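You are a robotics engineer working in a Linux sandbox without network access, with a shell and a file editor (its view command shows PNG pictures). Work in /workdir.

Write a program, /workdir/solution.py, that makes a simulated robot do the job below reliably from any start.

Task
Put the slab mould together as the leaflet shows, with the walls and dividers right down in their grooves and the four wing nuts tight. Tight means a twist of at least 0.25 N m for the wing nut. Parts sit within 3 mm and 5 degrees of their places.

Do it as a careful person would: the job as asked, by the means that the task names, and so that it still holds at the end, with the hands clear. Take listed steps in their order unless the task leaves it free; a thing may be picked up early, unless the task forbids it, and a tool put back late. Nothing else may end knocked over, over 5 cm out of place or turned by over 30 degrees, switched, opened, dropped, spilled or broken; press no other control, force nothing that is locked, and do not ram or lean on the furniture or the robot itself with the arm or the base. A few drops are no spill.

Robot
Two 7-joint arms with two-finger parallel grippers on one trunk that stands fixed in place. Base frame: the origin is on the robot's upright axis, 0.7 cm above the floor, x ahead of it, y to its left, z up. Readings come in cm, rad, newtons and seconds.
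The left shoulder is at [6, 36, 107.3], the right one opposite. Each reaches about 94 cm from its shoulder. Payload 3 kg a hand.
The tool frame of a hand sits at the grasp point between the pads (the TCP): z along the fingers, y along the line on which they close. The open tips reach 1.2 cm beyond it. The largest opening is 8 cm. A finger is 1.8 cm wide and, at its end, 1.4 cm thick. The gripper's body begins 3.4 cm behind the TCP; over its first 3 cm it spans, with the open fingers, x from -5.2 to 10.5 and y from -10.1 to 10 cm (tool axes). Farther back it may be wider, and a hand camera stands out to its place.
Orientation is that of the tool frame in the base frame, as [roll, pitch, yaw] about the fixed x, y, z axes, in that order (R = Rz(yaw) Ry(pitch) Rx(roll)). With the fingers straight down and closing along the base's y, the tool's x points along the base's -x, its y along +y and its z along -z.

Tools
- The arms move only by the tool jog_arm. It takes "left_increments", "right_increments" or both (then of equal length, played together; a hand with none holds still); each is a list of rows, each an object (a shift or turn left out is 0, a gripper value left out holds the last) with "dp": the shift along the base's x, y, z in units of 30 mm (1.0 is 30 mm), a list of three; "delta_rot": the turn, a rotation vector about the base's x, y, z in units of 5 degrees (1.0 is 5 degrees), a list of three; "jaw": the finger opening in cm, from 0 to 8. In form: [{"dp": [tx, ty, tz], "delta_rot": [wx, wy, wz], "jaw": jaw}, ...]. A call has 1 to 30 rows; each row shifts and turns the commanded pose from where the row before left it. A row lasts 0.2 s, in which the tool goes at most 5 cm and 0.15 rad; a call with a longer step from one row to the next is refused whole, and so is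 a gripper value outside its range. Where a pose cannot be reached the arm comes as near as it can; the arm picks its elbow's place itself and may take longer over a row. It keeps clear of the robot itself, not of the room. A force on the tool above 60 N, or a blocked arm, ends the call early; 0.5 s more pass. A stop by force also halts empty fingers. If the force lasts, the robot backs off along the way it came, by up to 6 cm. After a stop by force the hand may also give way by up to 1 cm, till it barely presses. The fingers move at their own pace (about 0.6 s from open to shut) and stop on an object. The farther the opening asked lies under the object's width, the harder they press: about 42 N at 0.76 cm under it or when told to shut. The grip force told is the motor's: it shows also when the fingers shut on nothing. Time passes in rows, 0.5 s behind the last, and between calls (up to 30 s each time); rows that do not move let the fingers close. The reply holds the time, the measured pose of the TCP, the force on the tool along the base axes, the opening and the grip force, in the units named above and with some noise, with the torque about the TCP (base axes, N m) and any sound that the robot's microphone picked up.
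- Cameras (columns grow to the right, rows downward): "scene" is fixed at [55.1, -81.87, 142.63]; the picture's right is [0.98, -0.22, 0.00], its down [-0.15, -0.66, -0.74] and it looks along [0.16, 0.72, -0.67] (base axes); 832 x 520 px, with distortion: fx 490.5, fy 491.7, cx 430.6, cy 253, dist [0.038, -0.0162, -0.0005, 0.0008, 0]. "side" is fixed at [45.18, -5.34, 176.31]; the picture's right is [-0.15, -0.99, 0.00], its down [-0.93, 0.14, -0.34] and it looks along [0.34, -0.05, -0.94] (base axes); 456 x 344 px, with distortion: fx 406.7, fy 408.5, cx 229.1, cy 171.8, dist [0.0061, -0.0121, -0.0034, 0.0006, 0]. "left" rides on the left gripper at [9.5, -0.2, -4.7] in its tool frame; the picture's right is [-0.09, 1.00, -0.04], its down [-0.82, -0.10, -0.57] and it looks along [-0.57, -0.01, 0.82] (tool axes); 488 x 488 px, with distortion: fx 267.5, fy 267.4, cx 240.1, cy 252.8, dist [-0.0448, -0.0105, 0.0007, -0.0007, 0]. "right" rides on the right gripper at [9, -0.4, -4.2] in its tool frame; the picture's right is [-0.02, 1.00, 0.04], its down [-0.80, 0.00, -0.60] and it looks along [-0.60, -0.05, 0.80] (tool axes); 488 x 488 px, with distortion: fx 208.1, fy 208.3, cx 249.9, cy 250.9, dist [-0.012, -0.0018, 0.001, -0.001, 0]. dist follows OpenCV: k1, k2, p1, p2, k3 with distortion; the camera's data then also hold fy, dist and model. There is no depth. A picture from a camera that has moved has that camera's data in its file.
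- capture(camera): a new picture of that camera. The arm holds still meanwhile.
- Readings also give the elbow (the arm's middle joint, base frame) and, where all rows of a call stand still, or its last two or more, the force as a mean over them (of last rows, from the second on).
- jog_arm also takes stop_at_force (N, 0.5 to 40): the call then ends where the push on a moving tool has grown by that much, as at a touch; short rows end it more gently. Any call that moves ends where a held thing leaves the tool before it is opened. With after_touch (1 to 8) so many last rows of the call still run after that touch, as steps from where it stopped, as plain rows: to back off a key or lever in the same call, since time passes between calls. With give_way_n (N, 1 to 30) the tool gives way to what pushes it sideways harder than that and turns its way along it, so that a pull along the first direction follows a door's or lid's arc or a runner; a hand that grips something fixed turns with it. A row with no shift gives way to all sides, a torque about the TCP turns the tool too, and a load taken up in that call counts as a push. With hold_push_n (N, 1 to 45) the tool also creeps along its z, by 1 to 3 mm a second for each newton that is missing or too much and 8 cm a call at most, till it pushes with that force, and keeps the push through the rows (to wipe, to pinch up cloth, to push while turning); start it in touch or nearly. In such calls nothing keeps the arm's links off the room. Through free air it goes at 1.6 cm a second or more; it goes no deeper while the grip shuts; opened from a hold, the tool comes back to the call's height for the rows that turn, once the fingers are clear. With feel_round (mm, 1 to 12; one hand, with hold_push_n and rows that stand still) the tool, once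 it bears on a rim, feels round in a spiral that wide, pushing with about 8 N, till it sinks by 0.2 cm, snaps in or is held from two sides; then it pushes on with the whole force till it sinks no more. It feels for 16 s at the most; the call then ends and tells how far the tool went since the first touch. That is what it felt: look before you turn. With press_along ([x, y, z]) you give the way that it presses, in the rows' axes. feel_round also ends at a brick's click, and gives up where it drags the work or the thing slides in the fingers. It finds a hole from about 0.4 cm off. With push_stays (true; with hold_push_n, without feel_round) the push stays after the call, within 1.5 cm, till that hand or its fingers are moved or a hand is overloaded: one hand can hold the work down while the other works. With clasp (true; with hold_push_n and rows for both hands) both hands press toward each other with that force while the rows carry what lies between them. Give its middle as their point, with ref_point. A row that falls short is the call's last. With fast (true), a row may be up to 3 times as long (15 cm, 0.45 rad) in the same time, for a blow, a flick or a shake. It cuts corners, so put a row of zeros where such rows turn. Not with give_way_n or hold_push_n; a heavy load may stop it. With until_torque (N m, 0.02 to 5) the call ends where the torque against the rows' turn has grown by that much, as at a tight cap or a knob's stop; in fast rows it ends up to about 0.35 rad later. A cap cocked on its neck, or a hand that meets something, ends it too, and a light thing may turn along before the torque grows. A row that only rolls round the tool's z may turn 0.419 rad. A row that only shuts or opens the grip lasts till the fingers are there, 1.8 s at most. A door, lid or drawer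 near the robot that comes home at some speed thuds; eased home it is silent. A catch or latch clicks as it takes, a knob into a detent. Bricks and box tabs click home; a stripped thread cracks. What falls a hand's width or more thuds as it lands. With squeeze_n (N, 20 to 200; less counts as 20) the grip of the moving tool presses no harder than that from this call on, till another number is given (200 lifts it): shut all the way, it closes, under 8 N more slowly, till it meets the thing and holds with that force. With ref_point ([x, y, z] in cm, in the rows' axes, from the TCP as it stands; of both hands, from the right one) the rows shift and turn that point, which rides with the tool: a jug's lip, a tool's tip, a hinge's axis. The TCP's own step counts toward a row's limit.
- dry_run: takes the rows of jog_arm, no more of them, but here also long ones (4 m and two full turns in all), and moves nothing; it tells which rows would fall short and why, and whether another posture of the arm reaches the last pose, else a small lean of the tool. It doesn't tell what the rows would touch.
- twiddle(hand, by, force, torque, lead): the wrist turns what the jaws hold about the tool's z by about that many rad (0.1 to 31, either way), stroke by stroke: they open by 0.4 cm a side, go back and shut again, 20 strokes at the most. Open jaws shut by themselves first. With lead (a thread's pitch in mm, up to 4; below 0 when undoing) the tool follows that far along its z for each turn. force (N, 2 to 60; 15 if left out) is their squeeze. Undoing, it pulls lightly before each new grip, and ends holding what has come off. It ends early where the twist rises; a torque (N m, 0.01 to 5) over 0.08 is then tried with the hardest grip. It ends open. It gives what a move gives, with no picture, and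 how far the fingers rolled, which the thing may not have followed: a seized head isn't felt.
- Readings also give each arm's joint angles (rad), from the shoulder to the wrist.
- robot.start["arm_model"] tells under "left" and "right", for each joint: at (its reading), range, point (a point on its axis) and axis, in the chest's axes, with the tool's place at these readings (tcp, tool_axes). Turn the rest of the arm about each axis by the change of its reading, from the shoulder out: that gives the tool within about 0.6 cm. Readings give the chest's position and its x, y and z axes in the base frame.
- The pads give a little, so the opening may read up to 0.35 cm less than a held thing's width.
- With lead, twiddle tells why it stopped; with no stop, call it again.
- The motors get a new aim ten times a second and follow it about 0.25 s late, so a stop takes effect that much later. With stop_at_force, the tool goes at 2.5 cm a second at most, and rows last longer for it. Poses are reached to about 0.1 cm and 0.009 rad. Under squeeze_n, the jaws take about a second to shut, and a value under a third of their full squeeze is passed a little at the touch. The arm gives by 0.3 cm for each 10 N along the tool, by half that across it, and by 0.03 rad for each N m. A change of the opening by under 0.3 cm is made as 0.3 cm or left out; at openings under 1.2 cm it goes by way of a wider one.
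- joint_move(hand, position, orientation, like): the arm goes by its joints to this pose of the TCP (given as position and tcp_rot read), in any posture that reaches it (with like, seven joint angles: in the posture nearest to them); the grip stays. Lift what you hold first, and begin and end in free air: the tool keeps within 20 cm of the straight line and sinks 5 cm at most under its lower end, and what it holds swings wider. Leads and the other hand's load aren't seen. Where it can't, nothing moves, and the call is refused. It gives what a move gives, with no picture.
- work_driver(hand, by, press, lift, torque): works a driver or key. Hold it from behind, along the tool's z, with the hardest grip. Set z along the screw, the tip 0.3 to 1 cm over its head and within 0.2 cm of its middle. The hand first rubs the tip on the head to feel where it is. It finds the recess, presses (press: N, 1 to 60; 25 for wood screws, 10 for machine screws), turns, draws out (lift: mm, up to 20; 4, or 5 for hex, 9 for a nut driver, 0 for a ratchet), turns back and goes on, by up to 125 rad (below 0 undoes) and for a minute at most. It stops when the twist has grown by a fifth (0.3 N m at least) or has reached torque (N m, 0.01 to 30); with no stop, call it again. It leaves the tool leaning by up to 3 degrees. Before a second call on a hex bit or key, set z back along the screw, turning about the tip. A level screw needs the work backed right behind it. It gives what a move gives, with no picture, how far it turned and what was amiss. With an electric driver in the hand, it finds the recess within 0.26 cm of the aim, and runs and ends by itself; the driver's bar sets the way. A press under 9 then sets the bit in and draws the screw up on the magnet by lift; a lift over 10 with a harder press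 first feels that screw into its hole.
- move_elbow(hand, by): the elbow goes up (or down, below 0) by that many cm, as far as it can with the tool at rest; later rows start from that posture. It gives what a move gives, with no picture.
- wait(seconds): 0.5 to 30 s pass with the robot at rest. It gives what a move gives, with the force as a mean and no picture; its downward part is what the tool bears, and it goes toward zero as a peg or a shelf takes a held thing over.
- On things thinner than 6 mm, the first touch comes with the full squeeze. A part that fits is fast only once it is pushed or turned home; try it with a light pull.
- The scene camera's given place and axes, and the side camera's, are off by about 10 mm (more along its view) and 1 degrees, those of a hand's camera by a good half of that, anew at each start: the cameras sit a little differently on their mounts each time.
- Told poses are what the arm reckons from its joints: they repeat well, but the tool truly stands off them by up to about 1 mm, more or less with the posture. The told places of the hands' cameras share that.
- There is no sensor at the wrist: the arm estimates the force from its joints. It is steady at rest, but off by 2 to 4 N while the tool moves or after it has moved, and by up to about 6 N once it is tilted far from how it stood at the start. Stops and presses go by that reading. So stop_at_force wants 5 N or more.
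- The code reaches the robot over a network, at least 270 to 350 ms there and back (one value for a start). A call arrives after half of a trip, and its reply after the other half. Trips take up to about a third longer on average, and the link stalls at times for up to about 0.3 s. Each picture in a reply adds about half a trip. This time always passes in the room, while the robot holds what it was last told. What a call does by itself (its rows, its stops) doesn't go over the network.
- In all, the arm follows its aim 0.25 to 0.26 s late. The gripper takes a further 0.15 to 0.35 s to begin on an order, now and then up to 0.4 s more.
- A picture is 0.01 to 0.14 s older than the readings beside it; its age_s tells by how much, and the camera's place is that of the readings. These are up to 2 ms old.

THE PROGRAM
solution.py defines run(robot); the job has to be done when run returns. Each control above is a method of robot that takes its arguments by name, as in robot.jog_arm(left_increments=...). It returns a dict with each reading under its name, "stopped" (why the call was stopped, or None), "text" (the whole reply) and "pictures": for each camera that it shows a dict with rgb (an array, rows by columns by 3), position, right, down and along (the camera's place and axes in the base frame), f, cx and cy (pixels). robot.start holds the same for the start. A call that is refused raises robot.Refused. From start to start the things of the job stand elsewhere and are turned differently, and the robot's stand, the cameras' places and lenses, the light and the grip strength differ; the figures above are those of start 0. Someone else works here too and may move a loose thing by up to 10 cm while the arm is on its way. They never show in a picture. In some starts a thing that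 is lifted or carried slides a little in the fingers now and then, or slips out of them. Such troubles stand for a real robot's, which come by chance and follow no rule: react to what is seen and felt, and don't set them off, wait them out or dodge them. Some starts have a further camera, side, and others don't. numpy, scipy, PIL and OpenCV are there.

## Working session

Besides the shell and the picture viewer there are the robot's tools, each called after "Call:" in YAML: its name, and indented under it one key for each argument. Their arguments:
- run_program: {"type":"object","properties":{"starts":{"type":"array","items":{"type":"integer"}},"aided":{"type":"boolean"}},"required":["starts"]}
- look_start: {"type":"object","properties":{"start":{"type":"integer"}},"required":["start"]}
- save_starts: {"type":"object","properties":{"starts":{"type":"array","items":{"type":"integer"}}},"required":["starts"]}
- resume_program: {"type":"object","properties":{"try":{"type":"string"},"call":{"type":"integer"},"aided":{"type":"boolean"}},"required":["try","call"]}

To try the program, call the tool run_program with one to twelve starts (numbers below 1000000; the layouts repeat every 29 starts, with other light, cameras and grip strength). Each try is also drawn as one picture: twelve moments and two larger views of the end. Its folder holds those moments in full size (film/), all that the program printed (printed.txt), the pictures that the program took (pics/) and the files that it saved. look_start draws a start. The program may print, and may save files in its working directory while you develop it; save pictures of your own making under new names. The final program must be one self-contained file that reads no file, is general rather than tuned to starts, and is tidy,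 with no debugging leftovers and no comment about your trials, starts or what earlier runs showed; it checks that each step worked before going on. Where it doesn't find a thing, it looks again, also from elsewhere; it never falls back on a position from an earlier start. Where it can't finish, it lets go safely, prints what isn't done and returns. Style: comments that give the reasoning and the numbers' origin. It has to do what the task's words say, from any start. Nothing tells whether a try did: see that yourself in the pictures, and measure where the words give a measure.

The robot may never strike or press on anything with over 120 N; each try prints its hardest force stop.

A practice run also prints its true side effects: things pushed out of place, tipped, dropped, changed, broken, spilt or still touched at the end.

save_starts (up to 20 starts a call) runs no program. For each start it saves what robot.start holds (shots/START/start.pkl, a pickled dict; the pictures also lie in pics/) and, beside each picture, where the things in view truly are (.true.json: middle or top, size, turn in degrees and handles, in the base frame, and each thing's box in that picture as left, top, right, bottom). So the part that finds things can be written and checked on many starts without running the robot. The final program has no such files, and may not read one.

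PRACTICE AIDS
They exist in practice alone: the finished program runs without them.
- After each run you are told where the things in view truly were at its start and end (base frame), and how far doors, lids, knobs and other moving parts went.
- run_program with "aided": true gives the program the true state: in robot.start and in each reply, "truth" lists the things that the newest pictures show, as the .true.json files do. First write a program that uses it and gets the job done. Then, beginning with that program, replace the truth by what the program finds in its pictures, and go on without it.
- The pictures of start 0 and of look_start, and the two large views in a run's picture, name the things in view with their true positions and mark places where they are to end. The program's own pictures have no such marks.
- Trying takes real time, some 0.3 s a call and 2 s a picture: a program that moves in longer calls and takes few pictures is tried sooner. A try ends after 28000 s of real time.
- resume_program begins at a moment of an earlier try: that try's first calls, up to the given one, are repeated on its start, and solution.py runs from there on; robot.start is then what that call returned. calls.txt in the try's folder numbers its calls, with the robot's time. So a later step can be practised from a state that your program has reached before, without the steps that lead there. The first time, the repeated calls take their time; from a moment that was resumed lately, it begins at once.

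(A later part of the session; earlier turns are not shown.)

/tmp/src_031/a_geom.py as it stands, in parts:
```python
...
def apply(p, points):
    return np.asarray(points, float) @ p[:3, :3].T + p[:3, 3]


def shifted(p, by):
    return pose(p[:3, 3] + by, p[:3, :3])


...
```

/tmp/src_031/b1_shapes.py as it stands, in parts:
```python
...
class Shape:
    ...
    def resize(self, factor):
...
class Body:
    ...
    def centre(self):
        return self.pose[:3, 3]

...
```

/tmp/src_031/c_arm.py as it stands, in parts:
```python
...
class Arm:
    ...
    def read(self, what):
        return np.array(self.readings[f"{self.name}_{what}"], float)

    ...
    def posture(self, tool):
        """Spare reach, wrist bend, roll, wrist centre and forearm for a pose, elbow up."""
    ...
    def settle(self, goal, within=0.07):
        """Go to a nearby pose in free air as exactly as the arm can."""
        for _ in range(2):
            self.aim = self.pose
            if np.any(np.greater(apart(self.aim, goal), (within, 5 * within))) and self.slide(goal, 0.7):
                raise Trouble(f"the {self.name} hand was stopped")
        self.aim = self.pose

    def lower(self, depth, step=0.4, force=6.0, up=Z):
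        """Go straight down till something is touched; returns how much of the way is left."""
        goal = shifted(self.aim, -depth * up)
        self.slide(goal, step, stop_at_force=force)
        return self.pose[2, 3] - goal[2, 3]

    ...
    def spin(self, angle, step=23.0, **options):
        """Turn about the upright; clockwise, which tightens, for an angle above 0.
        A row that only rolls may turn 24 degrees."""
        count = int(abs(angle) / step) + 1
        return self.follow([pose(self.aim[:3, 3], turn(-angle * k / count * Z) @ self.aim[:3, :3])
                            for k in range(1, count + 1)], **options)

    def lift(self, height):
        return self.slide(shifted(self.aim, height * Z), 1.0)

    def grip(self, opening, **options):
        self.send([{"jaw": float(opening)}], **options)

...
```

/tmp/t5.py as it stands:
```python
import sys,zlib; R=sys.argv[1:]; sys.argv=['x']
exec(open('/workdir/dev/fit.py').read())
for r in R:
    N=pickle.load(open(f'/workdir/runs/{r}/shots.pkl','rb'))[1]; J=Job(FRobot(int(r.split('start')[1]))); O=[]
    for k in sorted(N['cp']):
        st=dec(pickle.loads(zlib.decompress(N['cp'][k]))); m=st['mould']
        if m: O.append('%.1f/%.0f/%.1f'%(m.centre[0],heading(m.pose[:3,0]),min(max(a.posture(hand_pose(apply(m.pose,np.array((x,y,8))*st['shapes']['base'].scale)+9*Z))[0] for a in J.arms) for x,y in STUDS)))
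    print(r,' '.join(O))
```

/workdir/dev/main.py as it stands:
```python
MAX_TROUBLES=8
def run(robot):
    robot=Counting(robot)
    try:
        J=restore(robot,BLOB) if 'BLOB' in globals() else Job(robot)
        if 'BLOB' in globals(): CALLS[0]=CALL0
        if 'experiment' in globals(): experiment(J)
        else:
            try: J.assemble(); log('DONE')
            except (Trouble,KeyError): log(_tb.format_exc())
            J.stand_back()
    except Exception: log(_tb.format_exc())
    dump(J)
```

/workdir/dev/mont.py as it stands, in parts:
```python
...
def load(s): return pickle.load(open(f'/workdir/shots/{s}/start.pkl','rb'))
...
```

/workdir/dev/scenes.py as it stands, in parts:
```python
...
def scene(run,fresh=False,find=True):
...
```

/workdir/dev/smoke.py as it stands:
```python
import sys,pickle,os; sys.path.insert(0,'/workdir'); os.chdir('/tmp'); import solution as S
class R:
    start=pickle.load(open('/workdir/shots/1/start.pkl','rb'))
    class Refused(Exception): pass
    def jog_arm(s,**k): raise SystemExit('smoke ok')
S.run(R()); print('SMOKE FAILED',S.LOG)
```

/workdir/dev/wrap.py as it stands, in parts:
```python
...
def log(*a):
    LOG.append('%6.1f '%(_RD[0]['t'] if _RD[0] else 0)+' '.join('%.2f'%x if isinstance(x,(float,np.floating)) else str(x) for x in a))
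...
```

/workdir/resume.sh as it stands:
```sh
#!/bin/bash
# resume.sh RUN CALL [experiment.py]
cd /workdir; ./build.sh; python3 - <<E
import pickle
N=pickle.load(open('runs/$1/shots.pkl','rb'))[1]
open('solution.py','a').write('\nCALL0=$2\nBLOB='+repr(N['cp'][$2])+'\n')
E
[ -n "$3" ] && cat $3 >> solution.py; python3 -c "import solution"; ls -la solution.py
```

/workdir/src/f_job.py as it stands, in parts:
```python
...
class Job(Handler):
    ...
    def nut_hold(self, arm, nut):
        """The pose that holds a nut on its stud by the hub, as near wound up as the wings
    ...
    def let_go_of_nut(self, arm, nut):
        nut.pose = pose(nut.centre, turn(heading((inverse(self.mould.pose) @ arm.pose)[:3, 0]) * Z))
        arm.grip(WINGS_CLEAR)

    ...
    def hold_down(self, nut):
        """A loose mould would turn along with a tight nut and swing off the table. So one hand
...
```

```bash
cd /workdir; python3 /tmp/t5.py 035_start230; grep -E "NUT|TROUBLE|DONE|holds" runs/035_start230/log.txt | sed 's/  */ /g' | cut -c1-90; cat build.sh; grep -n "^import\|^from" src/*.py; sed -n 1,30p src/a_geom.py
```

```text
035_start230 68.6/16/1.3 68.6/16/1.3 68.7/16/1.3 68.8/16/1.2 68.7/16/1.3 68.7/16/1.2 68.9/16/1.2 68.9/16/1.1 68.8/16/1.2 68.9/16/1.1 69.0/16/1.1
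2319.9 holds [ 0.04 -0.03 -0. ] [-3. 1.3 14.6]
2352.7 NUT [-11. -10.] right 152 True [-2.3 2.3 15.4] [ 0.01 -0.01 -0.02]
2388.9 holds [-0.02 -0. -0.1 ] [-1.4 -2.9 14.8]
2415.3 NUT [-11. 10.] left 130 True [-0.9 -2.9 14.4] [0.01 0.01 0. ]
2448.0 holds [-0.06 0.05 0.03] [-3. -1.7 15. ]
2475.7 NUT [11. 10.] left 105 True [-1.8 -3.4 14.4] [0.01 0. 0. ]
2512.0 holds [ 0.19 -0.15 0.04] [-6.3 2.6 15.2]
2535.3 NUT [ 11. -10.] right 103 True [-4.7 1.4 14.9] [ 0.05 -0.02 0. ]
2568.4 holds [-0.17 0.17 0.03] [-7.7 3. 15.3]
2594.7 NUT [-11. -10.] right 107 True [-3.8 2.5 14. ] [ 0.02 0.01 -0.02]
2630.8 holds [-0.02 0.11 -0.05] [-2.6 -0.3 14.7]
2648.8 NUT [-11. 10.] left 10 True [-2.1 -1.1 14.3] [0.01 0. 0. ]
2683.2 holds [-0.12 0.01 -0.03] [-5.4 -3.1 15. ]
2709.2 NUT [11. 10.] left 131 True [-4.6 -3.3 14.4] [0.03 0.01 0. ]
2742.5 holds [ 0.06 -0.14 -0.02] [-6.1 2.4 15.4]
2759.3 NUT [ 11. -10.] right 4 True [-6.4 1.4 14.3] [ 0.04 -0.03 0. ]
2793.5 holds [-0.14 0.21 -0.01] [-7.9 2.8 14.9]
2811.7 NUT [-11. -10.] right 4 True [-6.7 2. 14.4] [ 0.02 -0.01 0. ]
2853.4 holds [-0.08 0.03 -0.04] [-4.1 -2.7 15.2]
2870.8 NUT [-11. 10.] left 1 True [-0.8 -1.8 13.7] [0.02 0. 0. ]
2903.3 holds [-0.1 0.04 -0.03] [-2.4 -2.6 15.6]
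2921.6 NUT [11. 10.] left 1 True [-2.5 -2.5 16.2] [0. 0.01 0. ]
2923.7 DONE
#!/bin/bash
cd /workdir; cat src/[a-f]*.py dev/wrap.py ${1:-dev/main.py} > solution.py; python3 -c "import solution"; python3 -m pyflakes solution.py 2>/dev/null | head
src/a_geom.py:6:import collections
src/a_geom.py:7:import contextlib
src/a_geom.py:8:import copy
src/a_geom.py:9:import functools
src/a_geom.py:10:import itertools
src/a_geom.py:12:import cv2
src/a_geom.py:13:import numpy as np
src/a_geom.py:14:from scipy import ndimage
src/a_geom.py:15:from scipy.spatial import ConvexHull, KDTree
src/a_geom.py:16:from scipy.spatial.transform import Rotation
"""Assemble the slab mould in the leaflet's order, using the two hand cameras.

Lengths are in cm and angles in degrees unless a name or comment says otherwise.
A pose is a 4 x 4 matrix in the robot's base frame.
"""
import collections
import contextlib
import copy
import functools
import itertools

import cv2
import numpy as np
from scipy import ndimage
from scipy.spatial import ConvexHull, KDTree
from scipy.spatial.transform import Rotation

X, Y, Z = np.eye(3)


class Trouble(Exception):
    """A step did not go as planned; the caller looks again and retries."""


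# --------------------------------------------------------------------------
# Poses
# --------------------------------------------------------------------------

def unit(v):
    v = np.asarray(v, float)
```

```bash
cd /workdir; grep CHECK runs/035_start230/log.txt | tail -1; cat > dev/x11.py <<'EOF'

def experiment(J):
    nuts=[b for b in J.placed if b.kind=='wing nut']
    for nut,way in zip(nuts,(1,-1,1,-1)):
        arm=J.hold_down(nut); hold=J.nut_hold(arm,nut)[0]
        arm.spin(arm.posture(arm.aim)[2]-arm.posture(hold)[2]); arm.settle(shifted(hold,4*Z)); arm.lower(4); arm.settle(hold,.15)
        log('nut',nut.centre[:2],arm.name,'way',way,'open',arm.read('wrist_torque')); arm.grip(0.0); O=[]
        c=apply(J.mould.pose,nut.centre)
        for i in range(14 if way>0 else 36):
            tq=arm.read('wrist_torque')[2]; tr=''
            if way>0 or i%4==0:
                T=[t for t in J.robot.capture(camera=arm.name)['truth'] if t['name'].startswith('wing')]
                t=min(T,key=lambda t:np.linalg.norm(np.array(t['middle'])-c)); tr=str([v for k,v in t.items() if 'turn' in k])
            O.append('%.0f:%.2f%s'%(arm.posture(hold)[2]-arm.posture(arm.pose)[2],tq,tr))
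            if abs(tq)>1.3: break
            arm.spin(way*2)
        log(' '.join(O)); J.let_go_of_nut(arm,nut); arm.lift(4); arm.other.aim=arm.other.pose; arm.other.lift(5)
EOF
./resume.sh 035_start230 $(grep CHECK runs/035_start230/log.txt | tail -1 | awk '{print $3}') dev/x11.py; python3 -c "
import json,glob; print(json.load(open(glob.glob('/workdir/shots/1/pics/*scene.true.json')[0])))" | cut -c1-500
```

```text
2872.9 CHECKPOINT 1176 ('tighten',) cpu 36
-rw-r--r-- 1 agent agent 400525 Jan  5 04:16 solution.py
{'time_s': 0.0, 'things': [{'name': 'slab mould base', 'centre': [73.9, -12.9, 79.2], 'size': [27.8, 21.8, 8.9], 'yaw': 0.0, 'tilt': 0, 'foot_top_z': [74.7, 83.7], 'box': [320, 179, 501, 318]}, {'name': 'long mould wall', 'centre': [76.7, 29.0, 78.1], 'size': [25.3, 1.1, 5.3], 'yaw': 173.0, 'tilt': 0, 'foot_top_z': [75.5, 80.8], 'box': [288, 122, 393, 159]}, {'name': 'short mould wall', 'centre': [81.1, 18.5, 78.1], 'size': [15.2, 1.1, 5.3], 'yaw': 173.0, 'tilt': 0, 'foot_top_z': [75.5, 80.8], '
```

```bash
cd /workdir; sed -i "s/t\['middle'\]/t['centre']/; s/if 'turn' in k/if 'yaw' in k/; s/T=\[t for t in J.robot.capture(camera=arm.name)\['truth'\] if/T=J.robot.capture(camera=arm.name)['truth']; T=[t for t in (T['things'] if isinstance(T,dict) else T) if/" dev/x11.py; ./resume.sh 035_start230 1176 dev/x11.py; tail -2 runs/035_start230/calls.txt | cut -c1-100
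```

```text
-rw-r--r-- 1 agent agent 400570 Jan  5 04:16 solution.py
1200 2930.7 s jog_arm
1201 2936.2 s jog_arm
```

Call:
resume_program:
  try: "035_start230"
  call: 1176
  aided: true

```text
start 230: the program ran to its end; ended at 3204 s after 226 calls; force stops 0; side effects: none; picture: runs/036_start230/film.png
truly, at the start (base frame, cm): slab mould base middle [82.3, -10.4, 78.8], turned 6.0 degrees; long mould wall middle [80.5, 28.6, 77.7], turned -169.0 degrees; short mould wall middle [88.0, 19.9, 77.7], turned -169.0 degrees; long white divider middle [82.6, -30.9, 77.4], turned -179.0 degrees; short blue divider middle [82.8, -38.9, 77.4], turned -179.0 degrees; clamp bar middle [82.9, -46.7, 75.7], turned -179.0 degrees; long mould wall middle [81.4, 23.9, 77.7], turned -169.0 degrees; short mould wall middle [89.0, 15.2, 77.7], turned 11.0 degrees; long white divider middle [83.5, -36.4, 77.4], turned -180.0 degrees; short blue divider middle [82.8, -42.9, 77.4], turned -179.0 degrees; clamp bar middle [83.0, -50.9, 75.7], turned -179.0 degrees; wing nut middle [77.1, 18.0, 75.8], turned 96.0 degrees; wing nut middle [78.4, 12.1, 75.8], turned -100.0 degrees; wing nut middle [69.7, 16.7, 76.1], turned -170.0 degrees; wing nut middle [69.4, 11.9, 75.8], turned 64.0 degrees; wall board middle [82.0, 21.1, 75.3], turned -79.0 degrees
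truly, at the end (base frame, cm): slab mould base middle [68.8, -6.5, 78.8], turned 14.0 degrees; long mould wall middle [70.7, -14.1, 78.6], turned 14.0 degrees; short mould wall middle [79.2, -3.9, 78.6], turned 104.0 degrees; long white divider middle [69.4, -8.9, 78.8], turned -166.0 degrees; short blue divider middle [72.2, -5.7, 78.8], turned -76.0 degrees; clamp bar middle [58.4, -9.1, 81.8], turned -76.0 degrees; long mould wall middle [66.9, 1.1, 78.6], turned -166.0 degrees; short mould wall middle [58.4, -9.1, 78.6], turned -76.0 degrees; long white divider middle [68.2, -4.1, 78.8], turned -166.0 degrees; short blue divider middle [65.5, -7.4, 78.8], turned -76.0 degrees; clamp bar middle [79.1, -3.8, 81.8], turned -76.0 degrees; wing nut middle [56.0, 0.4, 83.5], turned 123.0 degrees; wing nut middle [81.5, -13.4, 83.5], turned 54.0 degrees; wing nut middle [60.8, -18.6, 83.5], turned 48.0 degrees; wing nut middle [76.7, 5.6, 83.5], turned 96.0 degrees; wall board middle [82.0, 21.0, 75.3], turned -79.0 degrees
```

```bash
cd /workdir; grep -A1 " nut \[" runs/036_start230/log.txt | sed 's/\.0\]/]/g'
```

```text
2912.1 nut [-10.68  -9.73] right way 1 open [ 0.26 -0.01  0.2 ]
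2937.6 -0:0.16[73] 1:0.59[72] 3:0.73[72] 5:0.69[70] 7:0.78[68] 9:0.65[66] 11:0.73[64] 13:0.64[63] 14:0.64[61] 17:0.73[59] 18:0.70[57] 21:0.85[55] 23:0.94[53] 24:0.84[52]
--
2985.5 nut [-10.68   9.73] left way -1 open [ 0.4   0.19 -0.07]
3032.1 -0:-0.02[105] -2:-0.29 -4:-0.35 -6:-0.33 -8:-0.26[106] -10:-0.24 -12:-0.29 -14:-0.34 -16:-0.26[106] -18:-0.35 -20:-0.37 -22:-0.24 -24:-0.33[107] -26:-0.19 -28:-0.36 -30:-0.32 -32:-0.28[108] -34:-0.28 -36:-0.30 -38:-0.28 -40:-0.31[109] -42:-0.26 -44:-0.31 -46:-0.32 -48:-0.39[110] -50:-0.36 -52:-0.33 -54:-0.31 -56:-0.42[111] -58:-0.44 -59:-0.48 -62:-0.35 -63:-0.26[116] -66:-0.26 -68:-0.38 -69:-0.44
--
3078.7 nut [10.68  9.73] left way 1 open [ 0.14  0.19 -0.13]
3104.8 -0:0.04[123] 1:0.48[122] 3:0.31[120] 5:0.34[119] 7:0.42[117] 9:0.57[115] 11:0.59[113] 13:0.65[111] 15:0.54[109] 17:0.68[107] 19:0.68[106] 21:0.66[104] 23:0.70[102] 25:0.68[100]
--
3150.5 nut [10.68 -9.73] right way -1 open [ 0.32 -0.15  0.17]
3198.0 -0:0.12[49] -2:-0.08 -4:-0.18 -5:-0.05 -8:-0.07[50] -9:0.04 -12:-0.01 -14:-0.05 -16:-0.09[51] -18:-0.02 -20:-0.19 -21:-0.08 -23:-0.06[52] -26:-0.16 -27:-0.15 -30:-0.05 -31:-0.18[53] -33:-0.08 -35:-0.11 -38:-0.11 320:-0.07[54] 320:-0.05 319:-0.04 319:-0.05 319:-0.13[54] 318:-0.22 318:-0.17 318:-0.02 318:-0.22[54] 318:-0.11 317:-0.14 317:-0.02 317:-0.17[54] 317:-0.20 317:0.12 317:-0.07
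```

```bash
cd /workdir; grep -c -i "crack" runs/036_start230/log.txt; sed -i 's/^TIGHT = 0.45 .*/TIGHT = 0.55         # N m: the 0.25 asked for, and the 0.3 by which the arm'"'"'s estimate can be off/' src/f_job.py; grep -n "^TIGHT" src/f_job.py; python3 - <<'EOF'
import cv2,glob,json,numpy as np
ims=[]
for s in list(range(0,35,2))+[58,59,60,1000,5001,1]:
    f=glob.glob(f'/workdir/shots/{s}/pics/*scene.png')[0]; im=cv2.imread(f); c=json.load(open(f.replace('.png','.json')))
    ims.append(cv2.resize(im[180:520,430:832],(322,272),interpolation=cv2.INTER_AREA)); cv2.putText(ims[-1],str(s),(5,20),0,.7,(0,0,255),2)
cv2.imwrite('/workdir/dev/v.png',np.vstack([np.hstack(ims[i:i+6]) for i in range(0,24,6)]))
EOF
```

```text
0
10:TIGHT = 0.55         # N m: the 0.25 asked for, and the 0.3 by which the arm's estimate can be off
```

View /workdir/dev/v.png

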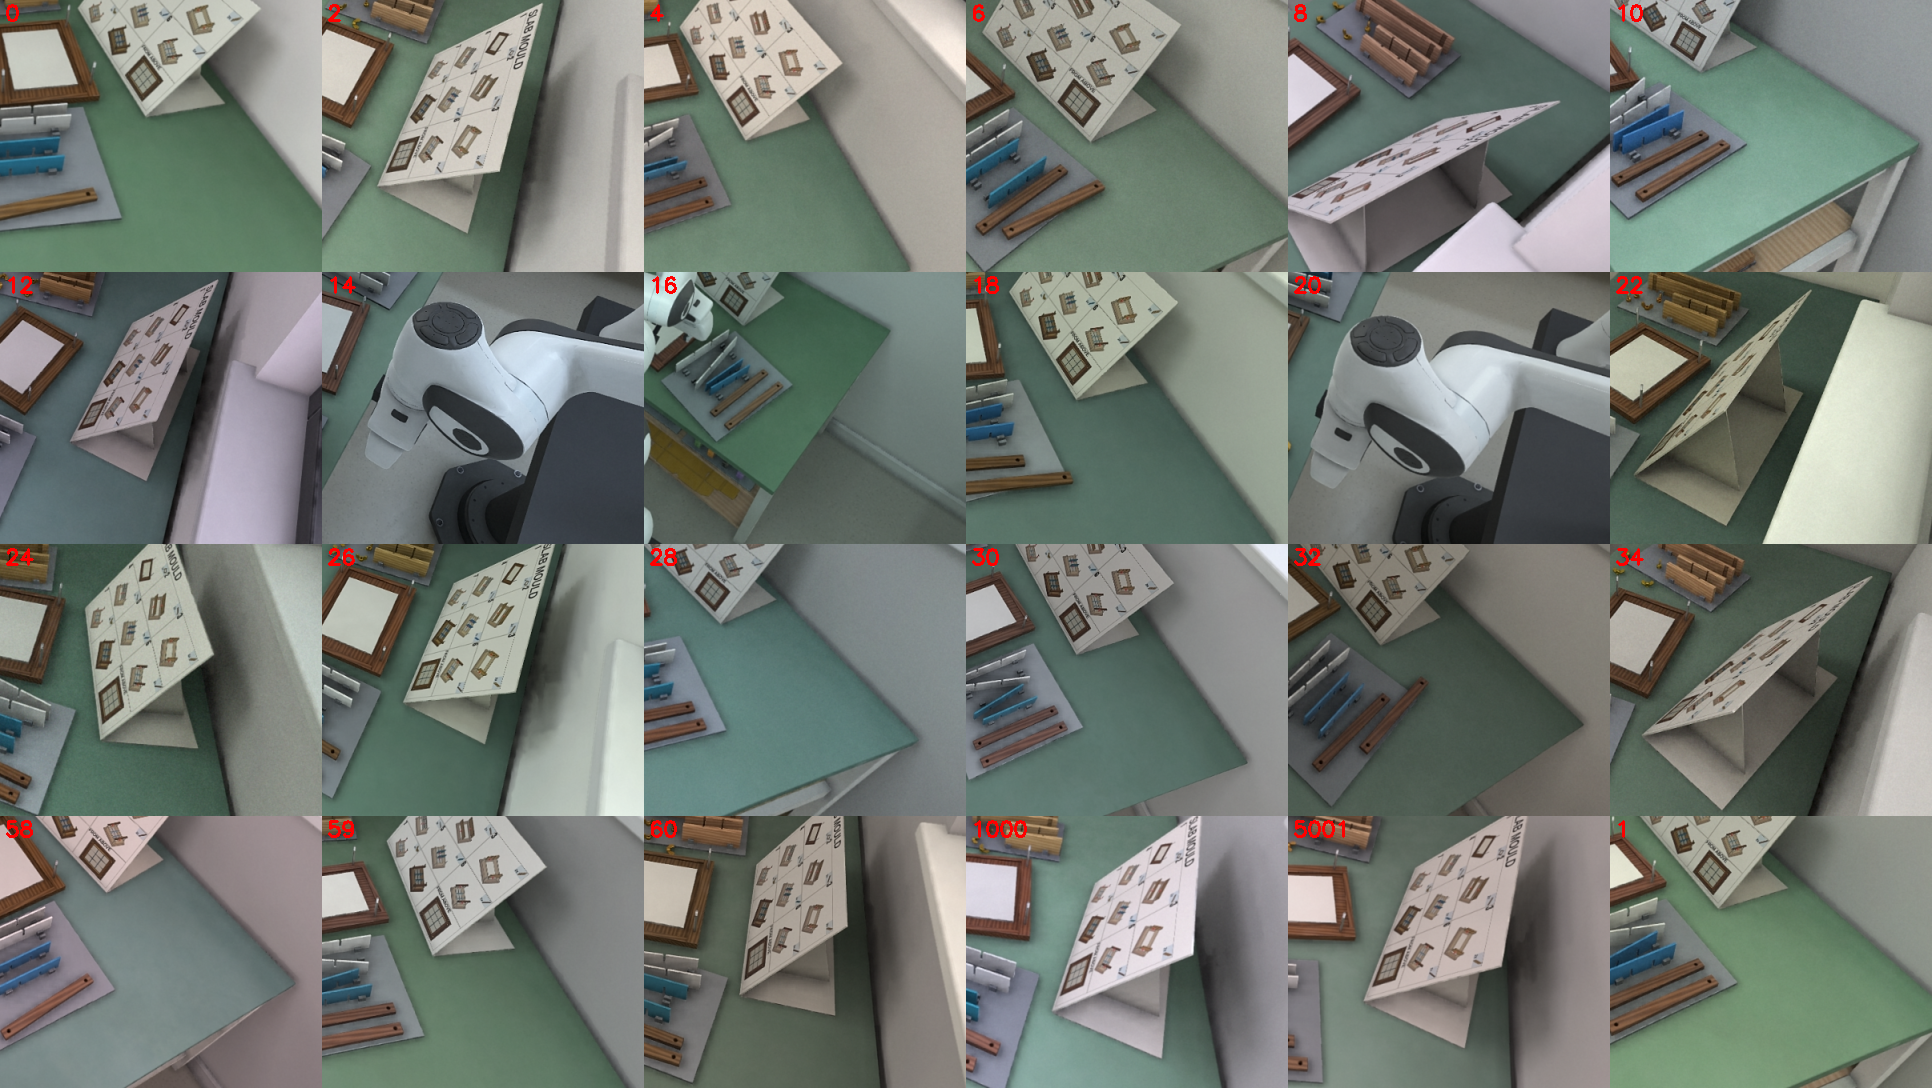

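```bash
cd /workdir; ./build.sh; python3 dev/smoke.py; rm -rf /tmp/src_037; cp -r src /tmp/src_037; df -h /workdir | tail -1
```

```text
/dev/vda        252G   14G   68G  17% /smoke ok
```

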